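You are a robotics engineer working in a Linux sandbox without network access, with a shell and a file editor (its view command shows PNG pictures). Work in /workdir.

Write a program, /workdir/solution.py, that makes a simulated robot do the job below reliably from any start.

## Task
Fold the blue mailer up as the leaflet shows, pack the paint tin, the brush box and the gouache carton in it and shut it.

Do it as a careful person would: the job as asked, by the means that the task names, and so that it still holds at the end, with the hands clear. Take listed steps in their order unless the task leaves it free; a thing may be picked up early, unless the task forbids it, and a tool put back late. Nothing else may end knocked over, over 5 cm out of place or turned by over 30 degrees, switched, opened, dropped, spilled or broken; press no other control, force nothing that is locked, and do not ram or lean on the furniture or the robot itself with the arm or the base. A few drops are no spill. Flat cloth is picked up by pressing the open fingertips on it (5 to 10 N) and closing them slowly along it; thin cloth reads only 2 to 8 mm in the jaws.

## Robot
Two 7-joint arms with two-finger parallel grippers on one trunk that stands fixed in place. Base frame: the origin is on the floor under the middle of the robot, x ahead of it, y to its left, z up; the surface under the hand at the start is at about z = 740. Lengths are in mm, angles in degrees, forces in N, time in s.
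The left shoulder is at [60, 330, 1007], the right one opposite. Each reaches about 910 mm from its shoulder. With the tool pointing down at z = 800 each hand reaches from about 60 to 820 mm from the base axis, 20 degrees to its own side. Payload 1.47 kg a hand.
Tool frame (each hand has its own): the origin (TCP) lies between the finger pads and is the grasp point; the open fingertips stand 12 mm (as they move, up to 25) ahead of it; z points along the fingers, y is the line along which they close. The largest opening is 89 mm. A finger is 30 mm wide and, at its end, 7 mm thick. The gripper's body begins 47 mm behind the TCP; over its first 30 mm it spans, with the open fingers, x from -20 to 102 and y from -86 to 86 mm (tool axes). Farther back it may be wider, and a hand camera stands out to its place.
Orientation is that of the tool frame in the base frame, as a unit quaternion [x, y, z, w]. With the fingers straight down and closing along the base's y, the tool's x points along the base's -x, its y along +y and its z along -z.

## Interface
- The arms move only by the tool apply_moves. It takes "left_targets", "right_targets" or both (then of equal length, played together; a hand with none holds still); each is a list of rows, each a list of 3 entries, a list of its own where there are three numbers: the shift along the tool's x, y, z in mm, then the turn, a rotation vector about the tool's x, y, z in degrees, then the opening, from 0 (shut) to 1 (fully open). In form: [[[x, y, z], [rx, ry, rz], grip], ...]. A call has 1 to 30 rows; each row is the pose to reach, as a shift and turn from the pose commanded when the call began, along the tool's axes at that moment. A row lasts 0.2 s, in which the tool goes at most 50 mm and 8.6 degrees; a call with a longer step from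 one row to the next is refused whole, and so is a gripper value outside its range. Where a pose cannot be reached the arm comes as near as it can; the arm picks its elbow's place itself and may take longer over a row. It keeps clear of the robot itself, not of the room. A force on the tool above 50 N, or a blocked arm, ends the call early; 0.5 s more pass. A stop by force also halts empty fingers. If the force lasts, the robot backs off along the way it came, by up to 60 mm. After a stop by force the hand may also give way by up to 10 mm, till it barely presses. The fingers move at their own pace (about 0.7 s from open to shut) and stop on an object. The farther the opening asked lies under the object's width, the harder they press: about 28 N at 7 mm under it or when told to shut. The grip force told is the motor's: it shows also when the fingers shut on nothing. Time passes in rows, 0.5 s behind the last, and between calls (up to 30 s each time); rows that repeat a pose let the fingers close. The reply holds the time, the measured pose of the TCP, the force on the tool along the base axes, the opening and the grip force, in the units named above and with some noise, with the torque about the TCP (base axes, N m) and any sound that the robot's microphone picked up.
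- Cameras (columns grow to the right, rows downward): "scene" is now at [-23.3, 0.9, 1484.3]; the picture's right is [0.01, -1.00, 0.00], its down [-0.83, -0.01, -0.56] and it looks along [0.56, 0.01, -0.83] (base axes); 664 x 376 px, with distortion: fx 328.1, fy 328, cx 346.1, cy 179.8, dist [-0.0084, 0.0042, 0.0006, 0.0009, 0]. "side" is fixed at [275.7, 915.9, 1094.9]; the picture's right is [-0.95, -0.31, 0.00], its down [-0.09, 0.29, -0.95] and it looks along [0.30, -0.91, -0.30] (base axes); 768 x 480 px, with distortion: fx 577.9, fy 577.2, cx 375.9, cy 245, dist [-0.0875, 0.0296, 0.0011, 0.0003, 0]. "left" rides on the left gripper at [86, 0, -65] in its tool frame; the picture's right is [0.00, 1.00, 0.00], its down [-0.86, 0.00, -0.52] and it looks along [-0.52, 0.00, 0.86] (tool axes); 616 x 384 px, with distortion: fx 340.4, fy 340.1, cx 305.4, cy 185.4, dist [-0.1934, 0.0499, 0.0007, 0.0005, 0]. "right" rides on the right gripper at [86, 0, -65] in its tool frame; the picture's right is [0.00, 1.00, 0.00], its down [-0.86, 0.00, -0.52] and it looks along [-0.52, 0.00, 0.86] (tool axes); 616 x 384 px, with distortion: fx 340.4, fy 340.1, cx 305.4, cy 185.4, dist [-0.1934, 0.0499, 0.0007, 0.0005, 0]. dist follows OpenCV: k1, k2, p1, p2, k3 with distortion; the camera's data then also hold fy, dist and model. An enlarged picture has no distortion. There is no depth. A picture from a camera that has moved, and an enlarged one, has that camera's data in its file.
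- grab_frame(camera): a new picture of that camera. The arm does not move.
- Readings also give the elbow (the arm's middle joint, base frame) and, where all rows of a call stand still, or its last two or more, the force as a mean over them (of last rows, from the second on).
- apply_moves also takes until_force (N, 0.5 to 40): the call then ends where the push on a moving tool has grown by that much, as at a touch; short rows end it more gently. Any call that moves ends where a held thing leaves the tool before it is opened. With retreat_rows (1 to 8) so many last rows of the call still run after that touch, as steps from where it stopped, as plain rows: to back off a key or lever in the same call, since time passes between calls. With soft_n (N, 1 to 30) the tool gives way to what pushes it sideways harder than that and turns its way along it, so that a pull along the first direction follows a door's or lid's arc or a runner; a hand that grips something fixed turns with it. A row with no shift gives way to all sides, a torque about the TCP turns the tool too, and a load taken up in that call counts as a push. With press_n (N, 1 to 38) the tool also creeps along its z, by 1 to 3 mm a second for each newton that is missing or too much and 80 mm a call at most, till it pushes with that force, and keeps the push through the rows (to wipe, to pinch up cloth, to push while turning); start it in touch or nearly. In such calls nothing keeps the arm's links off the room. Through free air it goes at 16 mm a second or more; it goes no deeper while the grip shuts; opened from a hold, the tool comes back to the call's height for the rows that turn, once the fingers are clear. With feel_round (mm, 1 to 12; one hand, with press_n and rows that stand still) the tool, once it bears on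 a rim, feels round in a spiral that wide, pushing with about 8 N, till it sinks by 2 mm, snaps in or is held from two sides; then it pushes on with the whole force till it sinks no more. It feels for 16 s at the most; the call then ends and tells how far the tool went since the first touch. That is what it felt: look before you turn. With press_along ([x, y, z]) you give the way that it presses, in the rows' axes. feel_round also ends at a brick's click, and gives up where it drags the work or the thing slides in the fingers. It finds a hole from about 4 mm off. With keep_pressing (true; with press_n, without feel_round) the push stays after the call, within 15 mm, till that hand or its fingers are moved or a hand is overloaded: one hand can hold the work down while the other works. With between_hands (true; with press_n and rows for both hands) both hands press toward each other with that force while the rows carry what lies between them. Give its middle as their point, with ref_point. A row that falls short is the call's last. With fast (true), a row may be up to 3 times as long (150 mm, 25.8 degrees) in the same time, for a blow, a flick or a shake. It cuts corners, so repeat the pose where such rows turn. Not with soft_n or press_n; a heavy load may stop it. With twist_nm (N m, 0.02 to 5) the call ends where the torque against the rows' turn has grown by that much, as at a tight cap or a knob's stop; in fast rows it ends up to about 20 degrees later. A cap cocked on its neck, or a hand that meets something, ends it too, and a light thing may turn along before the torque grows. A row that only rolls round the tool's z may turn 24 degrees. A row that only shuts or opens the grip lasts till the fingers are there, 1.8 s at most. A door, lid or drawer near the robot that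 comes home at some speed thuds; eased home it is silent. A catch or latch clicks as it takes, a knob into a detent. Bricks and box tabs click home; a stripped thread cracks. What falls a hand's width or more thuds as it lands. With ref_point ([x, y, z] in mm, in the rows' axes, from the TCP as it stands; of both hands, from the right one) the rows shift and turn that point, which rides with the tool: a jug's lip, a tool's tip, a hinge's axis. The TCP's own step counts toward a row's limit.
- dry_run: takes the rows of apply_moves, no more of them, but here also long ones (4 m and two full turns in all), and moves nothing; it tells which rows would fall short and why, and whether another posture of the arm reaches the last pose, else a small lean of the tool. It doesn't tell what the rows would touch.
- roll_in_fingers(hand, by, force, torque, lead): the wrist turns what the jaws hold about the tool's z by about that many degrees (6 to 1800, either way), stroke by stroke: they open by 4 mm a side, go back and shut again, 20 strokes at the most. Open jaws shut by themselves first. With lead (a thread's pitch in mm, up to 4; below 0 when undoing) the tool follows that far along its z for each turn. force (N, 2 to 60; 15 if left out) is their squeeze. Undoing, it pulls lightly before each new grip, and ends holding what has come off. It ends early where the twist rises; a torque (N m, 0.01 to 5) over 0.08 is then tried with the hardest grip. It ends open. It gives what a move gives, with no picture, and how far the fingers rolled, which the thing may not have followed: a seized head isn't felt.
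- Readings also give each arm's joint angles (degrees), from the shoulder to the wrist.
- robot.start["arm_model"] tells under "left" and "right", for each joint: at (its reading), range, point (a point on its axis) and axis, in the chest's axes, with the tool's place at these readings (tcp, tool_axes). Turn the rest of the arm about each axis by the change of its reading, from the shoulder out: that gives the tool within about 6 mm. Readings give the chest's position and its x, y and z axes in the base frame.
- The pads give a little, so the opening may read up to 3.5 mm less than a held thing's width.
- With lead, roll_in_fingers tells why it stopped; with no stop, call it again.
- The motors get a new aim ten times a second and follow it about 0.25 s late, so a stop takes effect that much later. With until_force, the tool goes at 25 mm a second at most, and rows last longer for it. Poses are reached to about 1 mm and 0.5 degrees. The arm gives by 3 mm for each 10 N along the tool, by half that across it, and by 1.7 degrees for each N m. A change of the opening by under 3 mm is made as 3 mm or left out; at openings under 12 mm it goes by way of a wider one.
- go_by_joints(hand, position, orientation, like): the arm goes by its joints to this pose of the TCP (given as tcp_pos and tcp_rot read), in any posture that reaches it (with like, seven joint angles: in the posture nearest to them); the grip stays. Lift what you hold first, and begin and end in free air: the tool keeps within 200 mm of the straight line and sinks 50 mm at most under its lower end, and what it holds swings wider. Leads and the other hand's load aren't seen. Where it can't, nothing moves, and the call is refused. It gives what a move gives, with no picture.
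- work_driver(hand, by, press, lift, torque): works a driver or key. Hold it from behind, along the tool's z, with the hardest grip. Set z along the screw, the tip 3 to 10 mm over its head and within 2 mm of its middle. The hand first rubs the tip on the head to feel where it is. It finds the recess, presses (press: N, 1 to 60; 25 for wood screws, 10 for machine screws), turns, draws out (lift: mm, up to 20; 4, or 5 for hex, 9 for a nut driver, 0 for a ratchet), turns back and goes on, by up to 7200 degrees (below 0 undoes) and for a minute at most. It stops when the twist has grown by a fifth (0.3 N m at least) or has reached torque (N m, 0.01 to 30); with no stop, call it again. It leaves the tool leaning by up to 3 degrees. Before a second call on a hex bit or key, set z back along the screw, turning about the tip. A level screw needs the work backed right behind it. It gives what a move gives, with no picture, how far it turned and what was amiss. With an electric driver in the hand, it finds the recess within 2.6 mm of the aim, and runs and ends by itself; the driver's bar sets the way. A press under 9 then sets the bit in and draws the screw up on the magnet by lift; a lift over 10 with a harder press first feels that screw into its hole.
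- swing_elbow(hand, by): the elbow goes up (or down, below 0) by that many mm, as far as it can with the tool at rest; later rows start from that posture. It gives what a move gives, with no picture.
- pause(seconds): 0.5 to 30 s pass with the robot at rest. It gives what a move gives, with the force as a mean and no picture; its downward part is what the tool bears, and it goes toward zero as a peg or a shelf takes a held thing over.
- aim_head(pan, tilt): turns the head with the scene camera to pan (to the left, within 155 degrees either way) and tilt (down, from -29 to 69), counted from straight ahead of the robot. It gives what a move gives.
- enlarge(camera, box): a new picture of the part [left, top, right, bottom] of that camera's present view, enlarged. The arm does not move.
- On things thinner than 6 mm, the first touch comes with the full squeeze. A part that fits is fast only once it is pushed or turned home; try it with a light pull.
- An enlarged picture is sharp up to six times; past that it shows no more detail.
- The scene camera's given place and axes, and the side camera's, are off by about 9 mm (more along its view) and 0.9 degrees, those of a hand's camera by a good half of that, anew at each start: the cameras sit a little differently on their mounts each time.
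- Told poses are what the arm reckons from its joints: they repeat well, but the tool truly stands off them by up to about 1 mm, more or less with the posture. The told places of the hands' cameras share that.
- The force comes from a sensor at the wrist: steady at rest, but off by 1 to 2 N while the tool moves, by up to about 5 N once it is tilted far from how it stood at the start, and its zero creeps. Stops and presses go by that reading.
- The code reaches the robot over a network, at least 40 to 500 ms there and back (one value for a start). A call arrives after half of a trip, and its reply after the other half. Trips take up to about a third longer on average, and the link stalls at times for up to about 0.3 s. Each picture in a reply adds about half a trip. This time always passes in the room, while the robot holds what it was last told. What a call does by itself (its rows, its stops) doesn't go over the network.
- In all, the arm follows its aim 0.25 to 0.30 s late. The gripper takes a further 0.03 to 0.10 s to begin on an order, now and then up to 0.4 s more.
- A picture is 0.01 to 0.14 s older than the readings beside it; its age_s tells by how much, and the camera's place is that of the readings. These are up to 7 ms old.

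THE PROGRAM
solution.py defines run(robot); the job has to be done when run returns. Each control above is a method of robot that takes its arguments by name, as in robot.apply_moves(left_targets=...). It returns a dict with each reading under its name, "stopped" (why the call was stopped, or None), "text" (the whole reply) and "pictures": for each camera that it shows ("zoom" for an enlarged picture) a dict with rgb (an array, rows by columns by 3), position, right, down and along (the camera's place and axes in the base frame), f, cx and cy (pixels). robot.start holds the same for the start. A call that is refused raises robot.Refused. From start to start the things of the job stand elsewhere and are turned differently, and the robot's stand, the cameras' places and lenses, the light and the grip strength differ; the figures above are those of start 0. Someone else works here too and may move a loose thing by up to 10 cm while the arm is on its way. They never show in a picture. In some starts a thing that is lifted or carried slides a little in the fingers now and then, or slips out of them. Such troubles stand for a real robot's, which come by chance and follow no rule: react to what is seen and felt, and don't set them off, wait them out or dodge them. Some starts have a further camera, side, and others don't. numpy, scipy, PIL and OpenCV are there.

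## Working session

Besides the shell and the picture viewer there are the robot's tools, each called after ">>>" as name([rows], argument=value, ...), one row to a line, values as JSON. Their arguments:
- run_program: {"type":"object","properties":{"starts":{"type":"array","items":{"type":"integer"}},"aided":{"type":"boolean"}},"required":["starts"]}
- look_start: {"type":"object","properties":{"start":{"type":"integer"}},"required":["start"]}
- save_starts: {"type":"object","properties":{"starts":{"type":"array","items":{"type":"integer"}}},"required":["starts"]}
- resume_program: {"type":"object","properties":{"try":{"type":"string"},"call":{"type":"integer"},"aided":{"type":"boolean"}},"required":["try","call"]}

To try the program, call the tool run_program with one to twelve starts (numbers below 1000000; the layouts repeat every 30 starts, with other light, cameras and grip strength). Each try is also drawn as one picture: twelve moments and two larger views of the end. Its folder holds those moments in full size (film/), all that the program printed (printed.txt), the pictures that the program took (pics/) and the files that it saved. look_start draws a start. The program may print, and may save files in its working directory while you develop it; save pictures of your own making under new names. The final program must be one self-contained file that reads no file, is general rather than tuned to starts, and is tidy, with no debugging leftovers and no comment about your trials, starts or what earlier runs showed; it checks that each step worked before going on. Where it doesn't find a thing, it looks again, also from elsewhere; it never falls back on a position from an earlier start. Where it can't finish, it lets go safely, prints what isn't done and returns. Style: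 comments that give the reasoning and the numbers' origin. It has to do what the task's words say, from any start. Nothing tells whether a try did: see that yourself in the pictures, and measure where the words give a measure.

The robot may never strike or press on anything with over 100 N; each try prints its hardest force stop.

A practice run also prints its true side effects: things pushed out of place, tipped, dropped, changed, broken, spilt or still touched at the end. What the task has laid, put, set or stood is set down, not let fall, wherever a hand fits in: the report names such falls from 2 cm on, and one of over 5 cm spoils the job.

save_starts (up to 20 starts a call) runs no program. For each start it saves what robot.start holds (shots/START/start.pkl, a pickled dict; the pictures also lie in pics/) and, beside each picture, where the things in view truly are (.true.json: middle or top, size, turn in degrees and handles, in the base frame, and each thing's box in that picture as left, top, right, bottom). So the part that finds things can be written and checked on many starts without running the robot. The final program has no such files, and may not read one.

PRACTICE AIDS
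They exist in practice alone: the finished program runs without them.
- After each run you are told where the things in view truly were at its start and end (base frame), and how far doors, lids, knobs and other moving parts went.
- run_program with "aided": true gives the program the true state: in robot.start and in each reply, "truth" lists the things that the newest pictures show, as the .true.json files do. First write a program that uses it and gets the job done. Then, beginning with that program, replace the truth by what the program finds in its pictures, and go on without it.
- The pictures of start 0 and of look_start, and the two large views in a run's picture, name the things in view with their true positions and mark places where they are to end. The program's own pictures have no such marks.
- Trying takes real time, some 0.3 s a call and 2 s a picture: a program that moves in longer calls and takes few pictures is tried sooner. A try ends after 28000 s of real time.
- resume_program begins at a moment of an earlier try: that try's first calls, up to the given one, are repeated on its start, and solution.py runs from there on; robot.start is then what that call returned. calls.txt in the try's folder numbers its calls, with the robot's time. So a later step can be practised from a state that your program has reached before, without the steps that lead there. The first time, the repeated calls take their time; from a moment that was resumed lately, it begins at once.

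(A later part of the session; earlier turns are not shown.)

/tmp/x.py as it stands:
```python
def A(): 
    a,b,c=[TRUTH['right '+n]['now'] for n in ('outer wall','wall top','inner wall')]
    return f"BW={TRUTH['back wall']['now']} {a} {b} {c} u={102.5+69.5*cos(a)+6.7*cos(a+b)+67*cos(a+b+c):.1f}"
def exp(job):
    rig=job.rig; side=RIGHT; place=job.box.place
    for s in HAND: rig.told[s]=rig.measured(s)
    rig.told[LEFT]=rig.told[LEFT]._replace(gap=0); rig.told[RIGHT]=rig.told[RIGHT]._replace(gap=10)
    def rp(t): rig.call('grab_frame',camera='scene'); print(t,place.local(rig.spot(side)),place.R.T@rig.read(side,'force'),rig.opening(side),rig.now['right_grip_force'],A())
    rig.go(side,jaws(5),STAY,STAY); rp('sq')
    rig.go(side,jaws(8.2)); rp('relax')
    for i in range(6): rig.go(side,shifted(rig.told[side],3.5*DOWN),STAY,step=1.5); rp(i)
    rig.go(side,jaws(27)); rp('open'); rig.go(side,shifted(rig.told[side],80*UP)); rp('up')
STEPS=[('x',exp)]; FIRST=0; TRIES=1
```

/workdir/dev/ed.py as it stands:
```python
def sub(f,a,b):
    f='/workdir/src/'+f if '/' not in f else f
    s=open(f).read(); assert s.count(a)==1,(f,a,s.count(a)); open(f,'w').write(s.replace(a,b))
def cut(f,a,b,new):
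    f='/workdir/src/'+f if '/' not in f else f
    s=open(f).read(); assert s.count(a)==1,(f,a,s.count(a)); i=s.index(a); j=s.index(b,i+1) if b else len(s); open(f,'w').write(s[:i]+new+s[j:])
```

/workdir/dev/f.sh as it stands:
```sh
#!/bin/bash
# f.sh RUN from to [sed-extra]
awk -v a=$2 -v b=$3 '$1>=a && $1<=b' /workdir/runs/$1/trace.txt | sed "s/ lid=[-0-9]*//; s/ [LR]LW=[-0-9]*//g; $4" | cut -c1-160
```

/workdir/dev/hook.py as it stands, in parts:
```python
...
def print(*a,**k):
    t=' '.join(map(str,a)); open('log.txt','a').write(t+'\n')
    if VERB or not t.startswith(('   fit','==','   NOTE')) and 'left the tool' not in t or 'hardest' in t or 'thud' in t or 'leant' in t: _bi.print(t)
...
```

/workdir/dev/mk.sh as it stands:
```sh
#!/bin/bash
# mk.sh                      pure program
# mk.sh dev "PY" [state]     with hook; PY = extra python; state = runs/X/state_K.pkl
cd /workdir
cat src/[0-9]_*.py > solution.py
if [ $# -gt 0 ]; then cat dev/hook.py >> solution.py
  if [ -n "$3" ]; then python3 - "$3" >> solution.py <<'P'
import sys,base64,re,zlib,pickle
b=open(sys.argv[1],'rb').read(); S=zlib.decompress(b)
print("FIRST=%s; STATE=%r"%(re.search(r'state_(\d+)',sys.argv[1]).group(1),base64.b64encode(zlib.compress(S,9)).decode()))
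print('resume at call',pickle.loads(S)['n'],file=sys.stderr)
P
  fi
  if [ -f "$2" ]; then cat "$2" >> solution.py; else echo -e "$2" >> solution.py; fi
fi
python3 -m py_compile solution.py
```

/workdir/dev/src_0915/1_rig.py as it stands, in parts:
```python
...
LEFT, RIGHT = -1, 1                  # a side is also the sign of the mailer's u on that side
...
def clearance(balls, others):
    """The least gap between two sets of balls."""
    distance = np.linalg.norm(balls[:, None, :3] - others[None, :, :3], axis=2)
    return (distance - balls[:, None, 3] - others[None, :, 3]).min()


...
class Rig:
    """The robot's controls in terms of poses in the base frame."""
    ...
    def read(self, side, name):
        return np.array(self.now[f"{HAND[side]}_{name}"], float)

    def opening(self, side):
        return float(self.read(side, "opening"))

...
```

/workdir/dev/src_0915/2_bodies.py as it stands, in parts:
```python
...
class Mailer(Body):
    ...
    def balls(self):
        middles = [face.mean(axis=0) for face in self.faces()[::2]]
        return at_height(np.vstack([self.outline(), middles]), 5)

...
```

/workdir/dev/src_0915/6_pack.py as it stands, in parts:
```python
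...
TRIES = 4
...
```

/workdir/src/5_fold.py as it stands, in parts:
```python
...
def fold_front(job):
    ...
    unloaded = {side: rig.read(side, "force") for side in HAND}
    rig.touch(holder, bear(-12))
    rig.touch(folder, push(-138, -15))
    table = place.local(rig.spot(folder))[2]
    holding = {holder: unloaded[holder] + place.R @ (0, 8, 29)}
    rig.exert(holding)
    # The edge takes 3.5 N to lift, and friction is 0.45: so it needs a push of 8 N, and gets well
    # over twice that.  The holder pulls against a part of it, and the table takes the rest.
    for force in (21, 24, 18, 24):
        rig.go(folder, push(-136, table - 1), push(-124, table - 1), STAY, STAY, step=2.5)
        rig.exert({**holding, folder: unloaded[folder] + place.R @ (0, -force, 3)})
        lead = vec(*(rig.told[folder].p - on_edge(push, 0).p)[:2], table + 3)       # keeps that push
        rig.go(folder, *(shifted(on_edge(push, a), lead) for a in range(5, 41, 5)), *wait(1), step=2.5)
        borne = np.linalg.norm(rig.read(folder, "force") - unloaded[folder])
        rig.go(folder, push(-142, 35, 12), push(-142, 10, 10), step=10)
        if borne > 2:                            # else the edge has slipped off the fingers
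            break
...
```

```bash
cd /workdir; dev/f.sh 089_start50 26 62; echo; dev/f.sh 089_start58 26 62
```

```text
26 apply 40s |l -41,31,5 F0,-0,1 g0 |r -45,-144,7 F0,0,0 g0 |  @-1,-1,1 0
27 apply 41s |l -41,31,5 F0,0,1 g0 |r -45,-144,0 F0,-0,0 g0 |  @-1,-1,1 0
28 apply 43s |l -41,31,4 F0,3,9 g0 |r -44,-144,0 F0,0,0 g0 |  @-1,-1,1 0
29 apply 45s |l -41,31,4 F2,2,22 g0 |r -44,-145,1 F-0,0,0 g0 |  @-1,-1,1 0
30 apply 46s |l -41,31,4 F-1,6,25 g0 |r -44,-145,1 F0,0,0 g0 |  @-1,-1,1 0
31 apply 47s |l -41,31,4 F1,6,27 g0 |r -44,-145,1 F0,0,0 g0 |  @-1,-1,1 0
32 apply 49s |l -41,31,4 F1,6,27 g0 |r -45,-138,1 F-1,-8,0 g0 |  @-1,-1,1 0
33 apply 51s |l -41,31,4 F1,7,28 g0 |r -45,-137,0 F0,-14,2 g0 |  @-1,-1,1 0
34 apply 52s |l -41,31,4 F1,7,28 g0 |r -45,-137,0 F-2,-17,1 g0 |  @-1,-1,1 0
35 apply 54s |l -41,31,4 F0,7,28 g0 |r -45,-137,0 F3,-19,4 g0 |  @-1,-1,1 0
36 apply 55s |l -41,31,4 F1,7,28 g0 |r -45,-137,0 F-1,-21,2 g0 |  @-1,-1,1 0
37 apply 56s |l -41,31,5 F-0,0,3 g0 |r -45,-135,1 F-0,0,1 g0 |  @-1,7,1 0
38 apply 56s |l -41,31,5 F-0,-1,4 g0 |r -45,-135,1 F0,0,0 g0 |  @-1,7,1 0
39 apply 58s |l -41,31,5 F-0,-1,4 g0 |r -44,-133,71 F-0,-0,0 g0 |  @-1,7,1 0
40 apply 59s |l -41,31,5 F-0,-0,3 g0 |r -44,-133,101 F0,0,0 g0 |  @-1,7,1 0
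41 apply 60s |l -41,31,5 F-0,-0,4 g0 |r -44,-133,101 F0,0,-0 g0 |  @-1,7,1 0
42 apply 61s |l -62,50,68 F0,0,0 g0 |r -44,-133,101 F0,0,-0 g0 |  @-1,7,1 0
43 apply 62s |l -63,49,108 F-0,0,0 g0 |r -44,-133,101 F-0,0,-0 g0 |  @-1,7,1 0
44 go_by 64s |l -62,50,108 F0,0,0 g0 |  @-1,7,1 0
45 go_by 67s |l -62,50,108 F-0,0,0 g0 |  @-1,7,1 0
46 go_by 70s |  @-1,7,1 0
48 apply 72s |  @-1,-1,1 -0
49 go_by 76s |r -45,-148,85 F-0,0,-0 g0 |  @-1,-1,1 -0
50 apply 77s |r -45,-148,25 F0,0,-0 g0 |  @-1,-1,1 -0
51 go_by 79s |l -41,31,72 F-0,0,0 g0 |r -45,-148,25 F0,0,0 g0 |  @-1,-1,1 -0
52 apply 80s |l -41,31,28 F-0,0,-0 g0 |r -45,-148,25 F0,0,0 g0 |  @-1,-1,1 -0
54 apply 81s |l -41,31,13 F0,0,1 g0 |r -45,-144,7 F0,-0,0 g0 |  @-1,-1,1 -0
55 apply 83s |l -41,31,6 F0,0,1 g0 |r -45,-144,7 F0,0,0 g0 |  @-1,-1,1 -0
56 apply 85s |l -41,31,6 F0,0,1 g0 |r -45,-144,1 F-0,0,0 g0 |  @-1,-1,1 -0
57 apply 87s |l -42,31,5 F0,4,8 g0 |r -45,-144,1 F-0,0,0 g0 |  @-1,-2,1 -0
58 apply 88s |l -43,32,3 F-0,5,18 g1 |r -45,-144,1 F-0,0,-0 g0 |  @-1,-2,1 -0
59 apply 90s |l -43,32,3 F1,4,24 g1 |r -45,-144,1 F-0,0,-0 g0 |  @-1,-2,1 -0
60 apply 92s |l -43,31,3 F1,8,26 g1 |r -45,-144,1 F0,0,-0 g0 |  @-1,-2,1 -0
61 apply 93s |l -43,31,3 F1,7,28 g1 |r -45,-144,1 F-0,0,-0 g0 |  @-1,-2,1 -0
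62 apply 95s |l -42,31,3 F1,7,27 g0 |r -45,-138,1 F-2,-10,-0 g0 |  @-1,-2,1 -0

26 apply 42s |l -41,30,5 F1,-0,2 g0 |r -45,-145,8 F0,0,-0 g0 |  @-0,-0,1 0
27 apply 44s |l -41,30,5 F1,-1,2 g0 |r -45,-145,0 F-0,0,0 g0 |  @-0,-0,1 0
28 apply 45s |l -41,30,4 F1,2,9 g0 |r -45,-145,0 F-0,0,-0 g0 |  @-0,-0,1 0
29 apply 47s |l -41,30,4 F2,2,21 g0 |r -45,-145,1 F-0,0,-0 g0 |  @-0,-0,1 0
30 apply 48s |l -41,30,4 F2,5,23 g0 |r -45,-145,1 F0,0,-0 g0 |  @-0,-0,1 0
31 apply 50s |l -41,30,4 F1,6,27 g0 |r -45,-145,1 F0,0,-0 g0 |  @-0,-0,1 0
32 apply 51s |l -41,30,3 F-1,5,29 g0 |r -45,-145,1 F-0,0,-0 g0 |  @-0,-0,1 0
33 apply 53s |l -41,30,3 F-1,6,29 g0 |r -44,-137,0 F1,-6,2 g0 |  @-0,-0,1 0
34 apply 55s |l -41,30,3 F-0,6,28 g0 |r -44,-136,0 F-2,-12,2 g0 |  @-0,-0,1 0
35 apply 56s |l -41,30,3 F-1,6,28 g0 |r -45,-136,0 F5,-16,6 g0 |  @-0,-0,1 0
36 apply 58s |l -42,32,5 F1,-0,4 g0 |r -43,-133,1 F-0,1,-0 g0 |  @-0,5,1 0
37 apply 58s |l -42,32,5 F1,-1,4 g0 |r -44,-134,0 F0,0,0 g0 |  @-0,5,1 0
38 apply 60s |l -42,32,5 F0,-0,4 g0 |r -44,-133,70 F0,-0,-1 g0 |  @-0,5,1 0
39 apply 61s |l -42,32,5 F1,-1,4 g0 |r -44,-132,88 F0,0,-0 g0 |  @-0,5,1 0
40 apply 62s |l -42,32,5 F1,-1,4 g0 |r -44,-132,87 F0,0,-0 g0 |  @-0,5,1 0
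41 apply 63s |l -62,50,68 F1,-1,1 g0 |r -44,-132,87 F-0,0,-0 g0 |  @-0,5,1 0
42 apply 64s |l -62,49,108 F1,-1,0 g0 |r -44,-132,87 F0,0,-0 g0 |  @-0,5,1 0
43 go_by 67s |l -61,49,107 F1,-1,1 g0 |  @-0,5,1 0
44 go_by 70s |  @-0,5,1 0
46 apply 72s |  @-1,0,1 -0
47 go_by 76s |r 44,-149,85 F0,0,0 g0 |  @-1,0,1 -0
48 apply 77s |r 44,-148,26 F0,0,-0 g0 |  @-1,0,1 -0
49 go_by 79s |l 50,31,73 F1,-1,1 g0 |r 45,-148,26 F0,0,-0 g0 |  @-1,0,1 -0
50 apply 80s |l 49,31,28 F1,-1,1 g0 |r 45,-148,26 F-0,0,-0 g0 |  @-1,0,1 -0
52 apply 81s |l 49,31,12 F1,-1,1 g0 |r 45,-145,7 F0,-0,-0 g0 |  @-1,0,1 -0
53 apply 84s |l 49,31,6 F1,-1,2 g0 |r 45,-145,7 F0,0,-0 g0 |  @-1,0,1 -0
54 apply 86s |l 49,31,6 F1,-1,1 g0 |r 44,-145,0 F0,0,0 g0 |  @-1,0,1 -0
55 apply 87s |l 48,30,5 F1,3,9 g0 |r 44,-145,0 F0,0,-0 g0 |  @-0,-1,1 -0
56 apply 89s |l 47,31,3 F-0,3,18 g1 |r 44,-145,0 F0,0,-0 g0 |  @-0,-1,1 -0
57 apply 90s |l 47,31,3 F1,5,25 g1 |r 44,-145,0 F0,0,-0 g0 |  @-0,-1,1 -0
58 apply 92s |l 47,31,3 F1,7,24 g1 |r 44,-145,0 F0,0,-0 g0 |  @-0,-1,1 -0
59 apply 94s |l 47,31,3 F-1,5,30 g1 |r 44,-145,0 F0,0,0 g0 |  @-0,-1,1 -0
60 apply 97s |l 48,30,3 F0,3,32 g0 |r 45,-138,0 F1,-8,3 g0 |  @-0,-1,1 -0
61 apply 98s |l 48,30,3 F2,10,26 g1 |r 46,-137,0 F0,-13,3 g0 |  @-0,-1,1 -0
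62 apply 100s |l 48,30,3 F0,6,31 g2 |r 46,-136,0 F0,-16,3 g0 |  @-0,-1,1 -0
```

```bash
cd /workdir; dev/f.sh 089_start46 262 285 's/ [LR][BF]E=[0-9]*//g; s/ [LR][OI]W=[0-9]*//g; s/ [LR]WT=[0-9]*//g'; grep -n -A8 -B6 "Trouble in packing" runs/089_start46/log.txt | cut -c1-170; echo; dev/f.sh 089_start59 212 232 's/ [LR][BF]E=[0-9]*//g; s/ [LR][OI]W=[0-9]*//g; s/ [LR]WT=[0-9]*//g'; grep -n -A8 -B6 "Trouble in packing" runs/089_start59/log.txt | cut -c1-170
```

```text
262 apply 576s | FW=90 @1,-2,1 -0
263 go_by 578s | @1,-2,1 -0
264 apply 579s | @1,-2,1 -0
266 apply 581s | @1,-2,1 -0
268 apply 583s | @1,-2,1 -0
269 apply 585s | @1,-2,1 -0
270 apply 586s | @1,-2,1 -0
271 apply 589s | BW=89 FW=90 @1,-2,1 -0
272 apply 591s | BW=89 FW=90 @1,-2,1 -0
273 apply 592s | BW=89 FW=90 @1,-2,1 -0
274 apply 593s | @1,-2,1 -0
275 go_by 596s | FW=90 @1,-2,1 -0
279 apply 600s | FW=90 @1,-2,1 -0
280 go_by 602s | @1,-2,1 -0
281 apply 603s | @1,-2,1 -0
283 apply 605s | FW=90 @1,-2,1 -0
285 apply 607s | FW=90 @1,-2,1 -0
99-   fit 259 s0.94 c517 (460,142,-94) e(2,1,0)
100-   fit 261 scene 0.96/1.00 white err [ 1.7  5.2  0.5 -0.1]
101-   fit 265 right 0.86/1.00 white err [-0.2  1.4 -1.4 -0.2]
102-   fit 267 right 0.87/1.00 white err [-0.5  1.3 -2.  -0.1]
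103-   STOP 271 stopped in row 13 (right hand): the held thing left the tool; the commanded pose is now the measured one
104-   at call 271 BW=89 FW=90 LBE=90 LFE=90 LIW=86 LOW=90 LWT=93 RBE=90 RFE=90 RIW=92 ROW=90 RWT=88 lid=-56
105:Trouble in packing the gouache carton: the right hand lost what it held.
106-   fit 276 s0.97 c517 (460,142,-94) e(2,1,0)
107-   fit 276 s0.97 c517 (460,142,-94) e(2,1,0)
108-   fit 278 scene 0.98/1.00 white err [1.2 3.9 0.5 0.4]
109-   fit 282 right 1.00/1.00 white err [-0.9  1.  -1.6  0.4]
110-   fit 284 right 1.00/1.00 white err [-1.2  0.8 -2.1  0.4]
111-   fit 289 s0.92 c172 (460,142,-94) e(2,1,0)
112-   fit 289 s0.92 c172 (460,142,-94) e(2,1,0)
113-   fit 295 s0.93 c499 (460,142,-94) e(2,1,0)

212 apply 532s | FW=90 @1,-3,1 0
213 go_by 534s | @1,-3,1 0
214 apply 536s | @1,-3,1 0
216 apply 538s | @1,-3,1 0
218 apply 541s | @1,-3,1 0
219 apply 542s | @1,-3,1 0
220 apply 544s | @1,-3,1 0
221 apply 546s | @1,-3,1 0
222 apply 547s | @1,-3,1 0
223 apply 549s | @1,-3,1 0
224 apply 550s | @1,-3,1 0
225 go_by 553s | FW=90 @1,-3,1 0
229 apply 557s | FW=90 @1,-3,1 0
230 go_by 560s | @1,-3,1 0
231 apply 561s | @1,-3,1 0
72-   fit 209 s0.94 c683 (459,138,-93) e(3,0,-0)
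73-   fit 211 scene 1.00/0.53 red err [1.1 3.5 0.  0.2]
74-   fit 215 right 0.84/1.00 red err [1.6 1.  0.2 0.3]
75-   fit 217 right 0.93/0.94 red err [ 1.7  1.  -0.6  0.3]
76-   STOP 221 stopped in row 5 (right hand): the held thing left the tool; the commanded pose is now the measured one
77-   at call 221 BW=89 FW=90 LBE=90 LFE=90 LIW=88 LOW=90 LWT=92 RBE=90 RFE=90 RIW=91 ROW=90 RWT=89 lid=-57
78:Trouble in packing the paint tin: the right hand lost what it held.
79-   fit 226 s0.94 c683 (459,138,-93) e(3,0,-0)
80-   fit 226 s0.94 c683 (459,138,-93) e(3,0,-0)
81-   fit 228 scene 0.99/0.39 red err [0.8 3.2 0.  0.2]
82-   fit 232 right 0.84/1.00 red err [1.4 0.8 0.2 0.2]
83-   fit 234 right 0.93/0.94 red err [ 1.3  0.5 -1.   0.1]
84-   fit 239 s0.93 c266 (459,138,-93) e(3,0,-0)
85-   fit 239 s0.93 c266 (459,138,-93) e(3,0,-0)
86-   fit 245 s0.94 c558 (461,139,-94) e(3,0,0)
```

```bash
cd /workdir; sed -n 30,40p runs/089_start50/calls.txt | cut -c1-400; ls runs/089_start50 | head -30; cat dev/x.py | head -30
```

```text
30 46.0 s apply_moves
31 47.2 s apply_moves
32 49.4 s apply_moves
33 51.0 s apply_moves
34 52.4 s apply_moves
35 53.6 s apply_moves
36 54.8 s apply_moves
37 55.8 s apply_moves
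38 56.5 s apply_moves
39 57.9 s apply_moves
40 58.9 s apply_moves
calls.txt
film
film.png
log.txt
look_005.pkl
look_017.pkl
look_018.pkl
look_024.pkl
look_047.pkl
look_053.pkl
look_076.pkl
look_077.pkl
look_080.pkl
look_084.pkl
look_085.pkl
look_104.pkl
look_108.pkl
look_121.pkl
look_123.pkl
look_128.pkl
look_131.pkl
look_135.pkl
look_149.pkl
look_150.pkl
look_174.pkl
look_176.pkl
look_181.pkl
look_184.pkl
look_188.pkl
look_189.pkl
VERB=1
def exp(job):
    rig=job.rig; job.look({"front":20}); rig.move({side: [jaws(0)] for side in HAND})
    _, folder, push, bear, swept = share_front(job)
    holder, place = -folder, job.box.place
    way = front_way(push)
    rig.fly(folder, *way); rig.go(folder, way[1])
    rig.fly(holder, bear(70), bear(3), other=swept); rig.go(holder, bear(25))
    rig.move({holder: [bear(10), STAY, STAY], folder: [push(-138, 7)]})
    unloaded = {side: rig.read(side, "force") for side in HAND}
    rig.touch(holder, bear(-12)); rig.touch(folder, push(-138, -15))
    table = place.local(rig.spot(folder))[2]
    holding = {holder: unloaded[holder] + place.R @ (0, 8, 29)}
    rig.exert(holding)
    def st(t):
        fw=TRUTH['front wall']['now']; m=rig.measured(folder); z=place.R.T@m.R[:,2]; f=push.args[2]
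        tip=place.local(rig.spot(folder,(0,-PAD*f,TIP)))
        print(f"{t}: FW {fw:.1f} corner v{tip[1]:.1f} w{tip[2]-table:.1f} slip {tip[2]-table-68.5*sin(fw):.1f} lean {math.degrees(math.asin(z[1])):.1f} roll {math.degrees(math.asin(z[0])):.1f} twist {math.degrees(math.asin((place.R.T@m.R[:,0])[1])):.1f} F",place.R.T@(rig.read(folder,'force')-unloaded[folder]))
    for N,lean in ((16,0),(16,12)):
        rig.go(folder, push(-138, table+3),push(-138, table-1), push(-123, table - 1), STAY, STAY, step=2.5); st('touch')
        rig.go(folder, push(-123, table+8), STAY, step=2.5); st('up')
        if lean: rig.go(folder, push(-123, table+8,lean), STAY, turn=3); st('leant')
        rig.exert({folder: unloaded[folder] + place.R @ (0, -N, -1)})
        st(f'N{N} lean{lean} loaded')
        for k in range(4 if not lean else 8):
            rig.go(folder, shifted(rig.told[folder],UP*2), step=2.5); st('  up')
        rig.go(folder, push(-140, table+20,lean), push(-140,table+4), step=5)
    rig.go(folder,push(-140,50)); rig.go(holder,bear(50))
STEPS=[('x',exp)]; FIRST=0; TRIES=1
```

```bash
cd /workdir; cat > dev/x.py <<'E'
VERB=0; LAST=2; TRIES=1
_play=Rig.play
def play(self,batch,options):
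    try: return _play(self,batch,options)
    finally:
        if self.robot.n>27: print(self.robot.n,list(batch),'q',self.read(LEFT,'joint angles'),'F',self.read(LEFT,'force'),'M',self.read(LEFT,'moment')*100,'g',self.opening(LEFT),self.read(LEFT,'grip_force'),'| R',self.read(RIGHT,'force'), 'clear %.0f'%clearance(self.balls(LEFT),self.balls(RIGHT)))
        if self.now['stopped'] and 'limit' in self.now['stopped']: print(self.now['text'][:1500])
Rig.play=play
E
dev/mk.sh dev dev/x.py runs/089_start50/state_1.pkl
```

```text
resume at call 17
```

>>> resume_program(try="089_start50", call=17, aided=true)

```text
start 50: the program ran to its end; ended at 82 s after 29 calls; force stops 0; side effects: none; picture: runs/090_start50/film.png
truly, at the start (base frame, mm): blue mailer middle [346.0, 109.0, 741.0], turned -120.0 degrees; paint tin middle [319.0, -327.0, 757.0], turned 87.0 degrees; blue mailer inside top [349.0, 107.0, 743.0], turned -120.0 degrees; brush box middle [397.0, -330.0, 757.0], turned 87.0 degrees; gouache carton middle [463.0, -333.0, 757.0], turned 87.0 degrees; blue mailer back wall middle [429.0, 61.0, 741.0], turned to -0.0 degrees (shut 90.0, open 0.0); blue mailer lid middle [511.0, 13.0, 741.0], turned to -0.0 degrees (shut 90.0, open 0.0); blue mailer left lid wing middle [570.0, 115.0, 741.0], turned to 0.0 degrees (shut 90.0, open 0.0); blue mailer right lid wing middle [452.0, -89.0, 741.0], turned to 0.0 degrees (shut 90.0, open 0.0); blue mailer left back ear middle [492.0, 172.0, 741.0], turned to 0.0 degrees (shut 90.0, open 0.0); blue mailer right back ear middle [364.0, -49.0, 741.0], turned to 0.0 degrees (shut 90.0, open 0.0); blue mailer tuck flap middle [589.0, -32.0, 741.0], turned to -0.0 degrees (shut 90.0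, open 0.0); blue mailer left outer wall middle [415.0, 228.0, 741.0], turned to 0.0 degrees (shut 90.0, open 0.0); blue mailer right outer wall middle [277.0, -10.0, 741.0], turned to 0.0 degrees (shut 90.0, open 0.0); blue mailer left wall top middle [434.0, 261.0, 741.0], turned to 0.0 degrees (shut 90.0, open 0.0); blue mailer right wall top middle [258.0, -43.0, 741.0], turned to 0.0 degrees (shut 90.0, open 0.0)
truly, at the end (base frame, mm): blue mailer middle [344.0, 110.0, 741.0], turned -120.0 degrees; paint tin middle [319.0, -327.0, 757.0], turned 87.0 degrees; blue mailer inside top [347.0, 108.0, 743.0], turned -120.0 degrees; brush box middle [397.0, -330.0, 757.0], turned 87.0 degrees; gouache carton middle [463.0, -333.0, 757.0], turned 87.0 degrees; goods board middle [389.0, -330.0, 744.0], turned 87.0 degrees; blue mailer left front ear middle [338.0, 260.0, 770.0], turned to 0.0 degrees (shut 90.0, open 0.0); blue mailer left inner wall middle [450.0, 295.0, 742.0], turned to 0.0 degrees (shut 90.0, open 0.0); blue mailer left wall top middle [431.0, 262.0, 742.0], turned to 0.0 degrees (shut 90.0, open 0.0); blue mailer right lid wing middle [451.0, -87.0, 742.0], turned to 0.1 degrees (shut 90.0, open 0.0); blue mailer left outer wall middle [412.0, 230.0, 742.0], turned to 0.0 degrees (shut 90.0, open 0.0); blue mailer right back ear middle [362.0, -48.0, 742.0], turned to 0.0 degrees (shut 90.0, open 0.0); blue mailer right inner wall middle [238.0, -75.0, 742.0], turned to -0.0 degrees (shut 90.0, open 0.0); yellow painting smock middle [689.0, 682.0, 772.0], its own corners (two of the hem, then the upper outer ends) [[684.0, 761.0, 741.0], [693.0, 689.0, 741.0], [591.0, 633.0, 741.0], [766.0, 737.0, 741.0]], the middle of its top edge [667.0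, 599.0, 745.0], 20% lying open; blue mailer right wall top middle [256.0, -43.0, 742.0], turned to -0.0 degrees (shut 90.0, open 0.0); blue mailer left back ear middle [489.0, 173.0, 742.0], turned to 0.0 degrees (shut 90.0, open 0.0)
truly, parts that move: blue mailer back wall turns from 90 (shut) to 0 (open) degrees: -0 at the start, -0 to -0 on the way, 0 at the end; blue mailer lid turns from 90 (shut) to 0 (open) degrees: -0 at the start, -0.1 to -0 on the way, -0.1 at the end; blue mailer left lid wing turns from 90 (shut) to 0 (open) degrees: 0 at the start, 0 to 0 on the way, 0 at the end; blue mailer right lid wing turns from 90 (shut) to 0 (open) degrees: 0 at the start, 0 to 0.1 on the way, 0.1 at the end; blue mailer left back ear turns from 90 (shut) to 0 (open) degrees: 0 at the start, 0 to 0 on the way, 0 at the end; blue mailer right back ear turns from 90 (shut) to 0 (open) degrees: 0 at the start, 0 to 0 on the way, 0 at the end; blue mailer tuck flap turns from 90 (shut) to 0 (open) degrees: -0 at the start, -0 to -0 on the way, -0 at the end; blue mailer left outer wall turns from 90 (shut) to 0 (open) degrees: 0 at the start, 0 to 0 on the way, 0 at the end
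28 [-1] q [ 21.6  20.7   1.4 126.   18.   54.3 -65.6] F [ 3.1 -2.1  8.3] M [-6.  1. -1.] g 0.0 23.1 | R [-0.1 -0.1  0.4] clear 59
29 [-1] q [ 21.4  20.7   1.5 126.1  18.1  54.1 -65.8] F [ 1.5 -3.1 21.9] M [-4. 17.  1.] g 0.0 22.3 | R [-0.1 -0.1  0.1] clear 59
30 [-1] q [ 21.4  20.4   1.5 126.5  18.2  53.6 -65.9] F [ 4.4 -4.2 25.2] M [-2. 10.  0.] g 0.0 22.7 | R [0. 0. 0.] clear 59
31 [-1] q [ 21.5  20.3   1.5 126.6  18.2  53.4 -65.9] F [ 5.2 -4.  26.8] M [ 1.  8. -1.] g 0.0 22.7 | R [-0.1  0.   0.2] clear 58
32 [1] q [ 21.5  20.3   1.5 126.6  18.2  53.4 -65.9] F [ 5.4 -4.3 26.6] M [ 5.  9. -2.] g 0.0 22.6 | R [-6.4  5.2  0.5] clear 54
33 [1] q [ 21.5  20.3   1.5 126.6  18.2  53.4 -65.9] F [ 5.7 -4.3 26.1] M [ 3. 11. -2.] g 0.0 23.1 | R [-11.8   7.8   1.5] clear 52
34 [-1, 1] q [ 21.4  20.4   1.5 126.6  18.2  53.4 -65.9] F [ 5.  -4.  28.4] M [ 3. 12.  0.] g 0.0 23.1 | R [-16.    8.5   2.9] clear 51
35 [1] q [ 21.4  20.4   1.5 126.6  18.2  53.4 -65.9] F [ 5.2 -4.  28.5] M [3. 9. 1.] g 0.0 23.2 | R [-10.4   2.6   5.8] clear 41
36 [1] q [ 21.4  20.4   1.5 126.6  18.2  53.4 -65.9] F [ 5.3 -4.2 28.3] M [ 5. 12. -2.] g 0.0 22.6 | R [-10.2   2.5   6. ] clear 41
37 [1] q [ 21.4  20.4   1.5 126.6  18.2  53.4 -65.9] F [ 4.7 -3.7 29.1] M [ 2. 13. -1.] g 0.0 22.4 | R [ 0.2 -0.1  0.2] clear 37
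38 [1] q [ 21.4  20.4   1.5 126.6  18.2  53.4 -65.9] F [ 5.  -4.  29.2] M [ 7. 16.  0.] g 0.0 22.2 | R [0.  0.  0.3] clear 45
39 [1] q [ 21.4  20.4   1.5 126.6  18.2  53.4 -65.9] F [ 5.1 -3.9 29. ] M [ 5. 17.  0.] g 0.0 22.6 | R [-2.8  1.  -0.8] clear 35
40 [1] q [ 21.4  20.4   1.5 126.6  18.2  53.5 -65.9] F [ 4.5 -4.  28.7] M [ 5. 11.  1.] g 0.0 22.6 | R [-2.6  1.1 -0.7] clear 35
41 [1] q [ 21.4  20.4   1.5 126.6  18.2  53.5 -65.9] F [ 4.3 -3.5 29.5] M [ 3. 12.  2.] g 0.0 22.2 | R [0.2 0.1 0. ] clear 26
42 [-1] q [ 21.   12.4   1.4 124.1  16.   64.5 -62.3] F [-0.1 -0.6  0.4] M [ 9. -4. -4.] g 0.0 22.7 | R [ 0.1 -0.1  0.2] clear 47
44 [1] q [-25.3 -20.9  -1.7 128.2  -0.6  72.5 -71.9] F [ 0.  -0.2  0.3] M [2. 1. 1.] g 0.0 22.6 | R [ 0.1  0.  -0.1] clear 108
The mailer is folded, packed and shut.
FW=58
```

```bash
cd /workdir; python3 - <<'E'
exec(open('dev/ed.py').read())
sub('5_fold.py',"for force in (21, 24, 18, 24):","for force in (20, 22, 18, 22):")
sub('5_fold.py',"place.R @ (0, 8, 29)","place.R @ (0, 10, 29)")
E
python3 - <<'E'
import pickle,zlib
for r,ns in (('089_start46',(261,267,278,284)),('089_start59',(211,217,228))):
  for n in ns:
    d=pickle.loads(zlib.decompress(open(f'/workdir/runs/{r}/look_{n:03d}.pkl','rb').read()))
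    k={'white':'gouache carton','red':'paint tin'}[d['kind']]; print(r,n,d['truth'][k])
E
grep -l "lost what it held" runs/0[6-9]*/log.txt | while read f; do echo $f; grep -B3 "lost what it held" $f | grep -E "STOP|Trouble" | cut -c1-100; done
```

```text
089_start46 261 {'name': 'gouache carton', 'centre': [415.0, -369.0, 757.0], 'size': [90.0, 26.0, 17.0], 'yaw': 7.0, 'tilt': 0, 'foot_top_z': [749.0, 766.0], 'at': 261}
089_start46 267 {'name': 'gouache carton', 'centre': [415.0, -369.0, 757.0], 'size': [90.0, 26.0, 17.0], 'yaw': 7.0, 'tilt': 0, 'foot_top_z': [749.0, 766.0], 'at': 267}
089_start46 278 {'name': 'gouache carton', 'centre': [429.0, -216.0, 757.0], 'size': [90.0, 26.0, 17.0], 'yaw': 30.0, 'tilt': 0, 'foot_top_z': [749.0, 766.0], 'at': 278}
089_start46 284 {'name': 'gouache carton', 'centre': [429.0, -216.0, 757.0], 'size': [90.0, 26.0, 17.0], 'yaw': 30.0, 'tilt': 0, 'foot_top_z': [749.0, 766.0], 'at': 284}
089_start59 211 {'name': 'paint tin', 'centre': [592.0, -233.0, 757.0], 'size': [125.0, 52.0, 16.0], 'yaw': -171.0, 'tilt': 0, 'foot_top_z': [749.0, 765.0], 'at': 211}
089_start59 217 {'name': 'paint tin', 'centre': [592.0, -233.0, 757.0], 'size': [125.0, 52.0, 16.0], 'yaw': -171.0, 'tilt': 0, 'foot_top_z': [749.0, 765.0], 'at': 217}
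089_start59 228 {'name': 'paint tin', 'centre': [592.0, -231.0, 757.0], 'size': [125.0, 52.0, 16.0], 'yaw': -172.0, 'tilt': 0, 'foot_top_z': [749.0, 765.0], 'at': 228}
runs/080_start17/log.txt
   STOP 263 stopped in row 5 (right hand): the held thing left the tool; the commanded pose is now t
Trouble in packing the gouache carton: the right hand lost what it held.
runs/081_start26/log.txt
   STOP 228 stopped in row 11 (right hand): the held thing left the tool; the commanded pose is now 
Trouble in packing the paint tin: the right hand lost what it held.
   STOP 245 stopped in row 16 (right hand): the held thing left the tool; the commanded pose is now 
Trouble in packing the paint tin: the right hand lost what it held.
   STOP 306 stopped in row 4 (right hand): the held thing left the tool; the commanded pose is now t
Trouble in packing the gouache carton: the right hand lost what it held.
runs/081_start7/log.txt
   STOP 221 stopped in row 19 (right hand): the held thing left the tool; the commanded pose is now 
Trouble in packing the paint tin: the right hand lost what it held.
Trouble in packing the brush box: the right hand lost what it held.
runs/089_start46/log.txt
   STOP 271 stopped in row 13 (right hand): the held thing left the tool; the commanded pose is now 
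Trouble in packing the gouache carton: the right hand lost what it held.
runs/089_start59/log.txt
   STOP 221 stopped in row 5 (right hand): the held thing left the tool; the commanded pose is now t
Trouble in packing the paint tin: the right hand lost what it held.
```

```bash
cd /workdir; for f in runs/0[6-9]*/log.txt; do grep -H "^Trouble" $f; done | sed 's/runs\///; s/\/log.txt:Trouble in//' | cut -c1-150 | tail -70
```

```text
071_start1 locking the right side wall: the tabs did not click home.
071_start1 locking the right side wall: the mailer does not look as it should.
071_start2 folding up the back wall: the back wall stands at 74 degrees only.
071_start2 folding up the back wall: the mailer does not look as it should.
071_start3 finding the mailer: stopped (right hand): the arm was blocked; the commanded pose is now the measured one.
071_start3 folding up the back wall: the mailer does not look as it should.
071_start3 folding up the back wall: the mailer is 11 mm and 0 degrees off its place.
071_start4 folding in the right ears: the left hand did not get the front wall (it reads 0.0 mm).
071_start4 packing the paint tin: the fingers find no room beside the paint tin.
071_start4 packing the paint tin: the fingers find no room beside the paint tin.
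075_start1 locking the left side wall: the mailer is 8 mm and 0 degrees off its place.
075_start1 folding the tuck flap: the tuck flap stands at 31 degrees only.
075_start1 folding the tuck flap: the right hand did not get the tuck flap (it reads 0.0 mm).
076_start23 folding up the front wall: the right arm found no way.
076_start23 folding up the front wall: the right arm found no way.
076_start23 folding up the front wall: the right arm found no way.
076_start3 packing the gouache carton: the gouache carton is not where it seemed to be.
076_start3 folding the tuck flap: the right arm cannot reach there.
076_start3 folding the tuck flap: the right arm cannot reach there.
076_start3 folding the tuck flap: the right arm cannot reach there.
076_start4 locking the right side wall: the right arm cannot reach there.
076_start4 locking the right side wall: the right arm cannot reach there.
076_start4 locking the right side wall: the right arm cannot reach there.
079_start15 locking the right side wall: the tabs did not click home.
079_start23 folding up the front wall: a pose was out of reach.
079_start24 folding up the front wall: a pose was out of reach.
079_start24 locking the right side wall: stopped in row 4 (left hand): the force on the tool passed its limit at 51 N (the readings are from after the
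079_start24 locking the right side wall: the mailer does not look as it should.
079_start24 locking the right side wall: the mailer does not look as it should.
079_start4 folding up the back wall: the mailer is 6 mm and 0 degrees off its place.
079_start4 folding up the back wall: the mailer is 6 mm and 0 degrees off its place.
079_start4 folding up the back wall: the mailer is 5 mm and 0 degrees off its place.
079_start6 folding up the front wall: the front wall stands at 0 degrees only.
079_start6 locking the right side wall: stopped (left hand): the force on the tool passed its limit at 73 N (the readings are from after the stop); th
079_start6 locking the right side wall: the mailer does not look as it should.
079_start6 locking the right side wall: the mailer does not look as it should.
080_start14 folding up the back wall: the mailer does not look as it should.
080_start17 packing the gouache carton: the right hand lost what it held.
080_start21 packing the brush box: the brush box is not where it seemed to be.
080_start24 folding up the front wall: stopped in row 15 (right hand): the force on the tool passed its limit at 50 N (the readings are from after the
080_start6 folding up the front wall: the front wall stands at 2 degrees only.
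081_start1 locking the left side wall: the side wall is not between the fingers.
081_start1 locking the left side wall: the side wall is not between the fingers.
081_start1 locking the left side wall: the side wall is not between the fingers.
081_start26 packing the paint tin: the right hand lost what it held.
081_start26 packing the paint tin: the right hand lost what it held.
081_start26 packing the gouache carton: the right hand lost what it held.
081_start7 packing the paint tin: the right hand lost what it held.
081_start7 packing the brush box: the right hand lost what it held.
081_start8 folding up the front wall: stopped in row 3 (right hand): the arm was blocked (hand on something outside); the commanded pose is now the me
081_start8 folding up the front wall: stopped in row 3 (right hand): the arm was blocked (hand on something outside); the commanded pose is now the me
081_start8 folding up the front wall: stopped in row 3 (right hand): the arm was blocked (hand on something outside); the commanded pose is now the me
081_start9 packing the brush box: the brush box is not where it seemed to be.
082_start0 folding up the front wall: the front wall stands at 1 degrees only.
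082_start0 folding up the front wall: the front wall stands at 1 degrees only.
082_start11 folding up the front wall: the front wall stands at 6 degrees only.
082_start11 folding up the front wall: stopped in row 8 (right hand): the force on the tool passed its limit at 50 N (the readings are from after the 
082_start8 folding up the back wall: the back wall stands at 53 degrees only.
084_start0 folding up the front wall: stopped in row 3 (left hand): the force on the tool passed its limit at 50 N (the readings are from after the st
084_start11 folding up the front wall: stopped in row 3 (left hand): the force on the tool passed its limit at 50 N (the readings are from after the s
084_start6 folding up the front wall: the front wall stands at 2 degrees only.
084_start6 folding up the front wall: the front wall stands at 2 degrees only.
086_start24 folding up the front wall: stopped in row 8 (left hand): the force on the tool passed its limit at 50 N (the readings are from after the s
086_start6 folding up the front wall: the front wall stands at 2 degrees only.
087_start0 folding up the front wall: the front wall stands at 1 degrees only.
087_start36 folding up the front wall: the front wall stands at 8 degrees only.
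089_start46 packing the gouache carton: the right hand lost what it held.
089_start50 folding up the front wall: stopped in row 2 (left hand): the force on the tool passed its limit at 50 N (the readings are from after the s
089_start58 folding up the front wall: stopped in row 4 (left hand): the force on the tool passed its limit at 50 N (the readings are from after the s
089_start59 packing the paint tin: the right hand lost what it held.
```

```bash
cd /workdir; python3 - <<'E'
import cv2,glob,numpy as np
ims=[cv2.imread(sorted(glob.glob(f'shots/{n}/pics/*scene.png'))[0]) for n in (0,3,7,13,16,20)]
cv2.imwrite('view/m.png',np.vstack([np.hstack(ims[i:i+2]) for i in (0,2,4)]))
E
```

```text
(no output)
```

View /workdir/view/m.png

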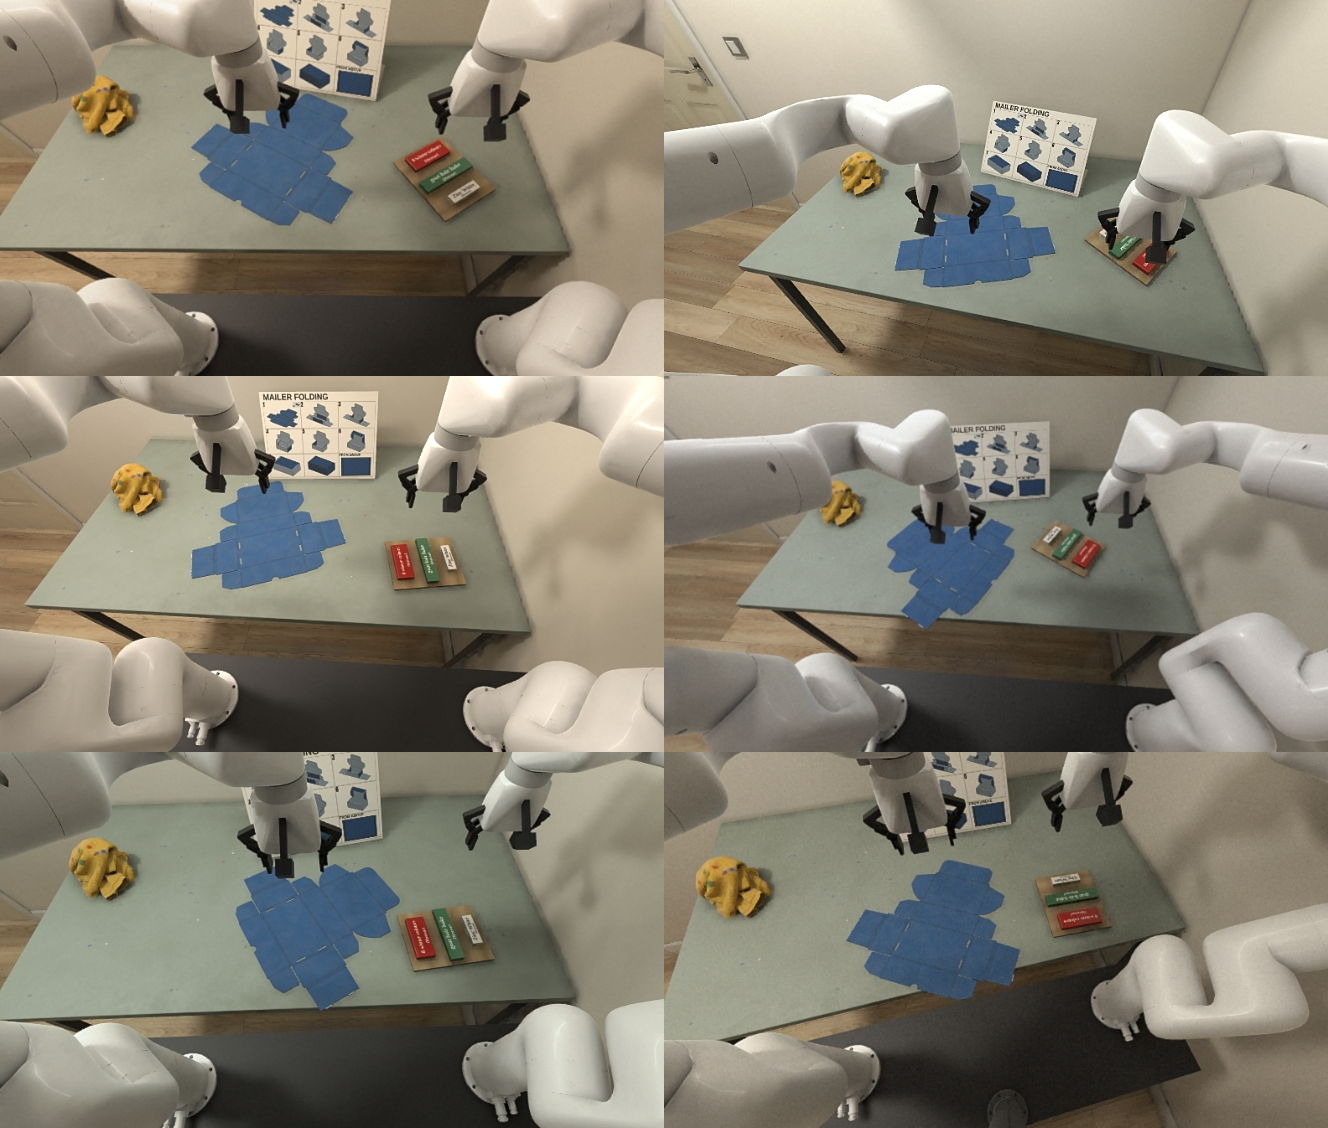

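```bash
cd /workdir; S='s/ [LR][BF]E=[0-9]*//g; s/ [LR][OI]W=[0-9]*//g; s/ [LR]WT=[0-9]*//g'; grep -n -E "Trouble|STOP|at call|scene|right " runs/081_start7/log.txt | sed -n '1,60p' | grep -A30 -m1 "red err" | cut -c1-120; dev/f.sh 081_start7 219 275 "$S"; python3 - <<'E'
import pickle,zlib,glob
for r in ('081_start7','081_start26','080_start17'):
  last=None
  for f in sorted(glob.glob(f'/workdir/runs/{r}/look_*.pkl')):
    d=pickle.loads(zlib.decompress(open(f,'rb').read()))
    if d['kind']=='blue': continue
    k={'white':'gouache carton','red':'paint tin','green':'brush box'}[d['kind']]; t=d['truth'][k]; s=(k,t['centre'],t['yaw'],t['tilt'])
    if s!=last: print(r,d['n'],s)
    last=s
E
```

```text
72:   fit 209 scene 1.00/0.64 red err [ 1.5  2.1  0.  -0.1]
73:   fit 213 right 0.84/1.00 red err [1.5 0.1 0.2 0.1]
74:   fit 215 right 1.00/0.94 red err [ 0.7  0.2 -1.1  0.1]
77:   STOP 221 stopped in row 19 (right hand): the held thing left the tool; the commanded pose is now the measured one
78:   at call 221 BW=89 FW=90 LBE=90 LFE=90 LIW=89 LOW=90 LWT=91 RBE=90 RFE=90 RIW=92 ROW=90 RWT=87 lid=-57
79:Trouble in packing the paint tin: the right hand lost what it held.
82:   fit 228 scene 0.98/0.98 red err [ 2.2 -1.5  0.  -0.3]
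83:   fit 232 right 0.84/1.00 red err [ 1.1 -1.   0.6 -0.2]
84:   fit 234 right 0.87/1.00 red err [ 0.9 -1.2 -0.2 -0.1]
89:   fit 247 scene 0.96/1.00 red err [ 1.6 -1.   0.  -0.5]
93:   fit 250 scene 1.00/0.55 green err [ 1.9  2.6  0.  -0. ]
94:   fit 254 right 1.00/1.00 green err [ 1.3 -0.3 -1.5  0.1]
95:   fit 256 right 0.58/0.58 green err [  3.3 -75.4  -2.3  -2.9]
96:   at call 260 BW=89 FW=90 LBE=90 LFE=90 LIW=89 LOW=90 LWT=91 RBE=90 RFE=90 RIW=92 ROW=90 RWT=87 lid=-56
97:Trouble in packing the brush box: the right hand lost what it held.
100:   fit 267 scene 1.00/0.84 green err [ 1.8  1.8  0.  -0.5]
101:   fit 271 right 1.00/1.00 green err [ 1.  -0.5 -1.6 -0.4]
102:   fit 273 right 1.00/1.00 green err [ 0.2 -0.6 -2.5 -0.3]
107:   fit 286 scene 0.47/1.00 green err [ 1.2 -0.6  0.   0.2]
111:   fit 289 scene 0.98/1.00 white err [0.5 2.9 0.5 0.1]
112:   fit 293 right 0.86/1.00 white err [-0.6 -0.7 -1.2  0.1]
113:   fit 295 right 0.96/1.00 white err [-0.9 -0.8 -1.9  0.1]
118:   fit 309 scene 0.83/1.00 white err [ 1.1 -1.3  0.5  0.4]
144:   STOP 385 stopped in row 4 (right hand): the held thing left the tool; the commanded pose is now the measured one
219 apply 474s |r -1,-0,93 F0,0,-1 g52 | BW=89 FW=90 @-1,-3,1 0
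221 apply 479s |r -0,0,22 F0,0,0 g47 | BW=89 FW=90 @-1,-3,1 0
222 apply 480s |r -0,0,22 F0,0,0 g47 | BW=89 FW=90 @-1,-3,1 0
223 apply 482s |r -1,0,91 F0,0,-0 g47 | BW=89 FW=90 @-1,-3,1 0
224 apply 483s |r 0,-0,131 F-0,0,0 g47 | BW=89 FW=90 @-1,-3,1 0
225 go_by 485s | FW=90 @-1,-3,1 0
229 apply 488s | FW=90 @-1,-3,1 0
230 go_by 491s |r 1,1,93 F0,0,0 g76 | BW=89 FW=90 @-1,-3,1 0
231 apply 493s |r 1,1,93 F-0,0,0 g76 | BW=89 FW=90 @-1,-3,1 0
233 apply 495s |r 0,-1,32 F0,0,0 g76 | BW=89 FW=90 @-1,-3,1 0
235 apply 497s |r 0,-1,25 F0,-0,0 g64 | BW=89 FW=90 @-1,-3,1 0
236 apply 499s |r -1,-1,11 F0,-1,1 g64 | BW=89 FW=90 @-1,-2,2 0
237 apply 500s |r 1,-1,11 F0,-0,2 g52 | BW=89 FW=90 @-1,-1,1 0
238 apply 502s |r 1,0,93 F0,-0,-1 g52 | BW=89 FW=90 @-1,-1,1 0
240 apply 508s |r 1,0,12 F-0,-0,0 g52 | BW=89 FW=90 @-1,-2,1 -0
241 apply 509s |r 1,-0,12 F0,-0,0 g56 | BW=89 FW=90 @-1,-0,1 -0
242 apply 510s |r -0,-1,24 F0,0,0 g56 | BW=89 FW=90 @-1,-0,1 -0
243 apply 512s |r 0,-1,136 F0,0,0 g56 | BW=89 FW=90 @-1,-0,1 -0
244 go_by 514s | FW=90 @-1,-0,1 -0
251 apply 519s | FW=90 @-1,-2,1 -0
252 go_by 521s | @-1,-2,1 -0
253 apply 522s | @-1,-2,1 -0
255 apply 524s | @-1,-2,1 -0
257 apply 526s | @-1,-2,1 -0
258 apply 528s | @-1,-2,1 -0
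259 apply 529s | @-1,-2,1 -0
260 apply 535s |r -0,0,95 F0,0,0 g32 | BW=89 FW=90 @-1,-2,1 -0
261 apply 536s |r -0,0,95 F0,0,0 g32 | BW=89 FW=90 @-1,-2,1 -0
262 apply 538s |r 0,0,165 F0,1,-1 g32 | BW=89 FW=90 @-1,-2,1 -0
263 apply 539s |r -1,-0,205 F0,0,0 g32 | BW=89 FW=90 @-1,-2,1 -0
264 go_by 542s | FW=90 @-1,-2,1 -0
268 apply 546s | FW=90 @-1,-2,1 -0
269 go_by 548s |r 286,31,100 F1,-0,0 g60 | BW=89 FW=90 @-1,-2,1 -0
270 apply 549s |r 286,31,100 F0,0,0 g60 | BW=89 FW=90 @-1,-2,1 -0
272 apply 551s |r 288,30,37 F0,0,0 g60 | BW=89 FW=90 @-1,-2,1 -0
274 apply 553s |r 289,30,31 F-0,0,0 g48 | BW=89 FW=90 @-1,-2,1 -0
275 apply 554s |r 289,30,14 F0,0,0 g48 | BW=89 FW=90 @-1,-2,1 -0
081_start7 209 ('paint tin', [470.0, -146.0, 757.0], 8.0, 0)
081_start7 228 ('paint tin', [456.0, 142.0, 751.0], 88.0, 0)
081_start7 247 ('paint tin', [461.0, 141.0, 751.0], 88.0, 0)
081_start7 250 ('brush box', [481.0, -223.0, 757.0], 8.0, 0)
081_start7 256 ('brush box', [478.0, -148.0, 757.0], 11.0, 0)
081_start7 286 ('brush box', [461.0, 141.0, 767.0], 87.0, 0)
081_start7 289 ('gouache carton', [491.0, -289.0, 757.0], 8.0, 0)
081_start7 309 ('gouache carton', [461.0, 142.0, 783.0], 87.0, 0)
081_start26 218 ('paint tin', [544.0, -235.0, 757.0], 91.0, 0)
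081_start26 235 ('paint tin', [448.0, -233.0, 748.0], 90.0, 0)
081_start26 252 ('paint tin', [456.0, -29.0, 748.0], 91.0, 0)
081_start26 271 ('paint tin', [456.0, 139.0, 751.0], 87.0, 0)
081_start26 274 ('brush box', [622.0, -234.0, 757.0], 91.0, 0)
081_start26 293 ('brush box', [456.0, 140.0, 767.0], 87.0, 0)
081_start26 296 ('gouache carton', [689.0, -233.0, 757.0], 91.0, 0)
081_start26 313 ('gouache carton', [688.0, -233.0, 757.0], 91.0, 0)
081_start26 332 ('gouache carton', [457.0, 141.0, 783.0], 87.0, 0)
080_start17 207 ('paint tin', [563.0, -178.0, 757.0], -78.0, 0)
080_start17 227 ('paint tin', [457.0, 141.0, 751.0], -93.0, 0)
080_start17 230 ('brush box', [487.0, -194.0, 757.0], -78.0, 0)
080_start17 250 ('brush box', [459.0, 142.0, 767.0], -94.0, 0)
080_start17 253 ('gouache carton', [421.0, -208.0, 757.0], -78.0, 0)
080_start17 270 ('gouache carton', [421.0, -209.0, 757.0], -78.0, 0)
080_start17 290 ('gouache carton', [459.0, 141.0, 783.0], -93.0, 0)
```

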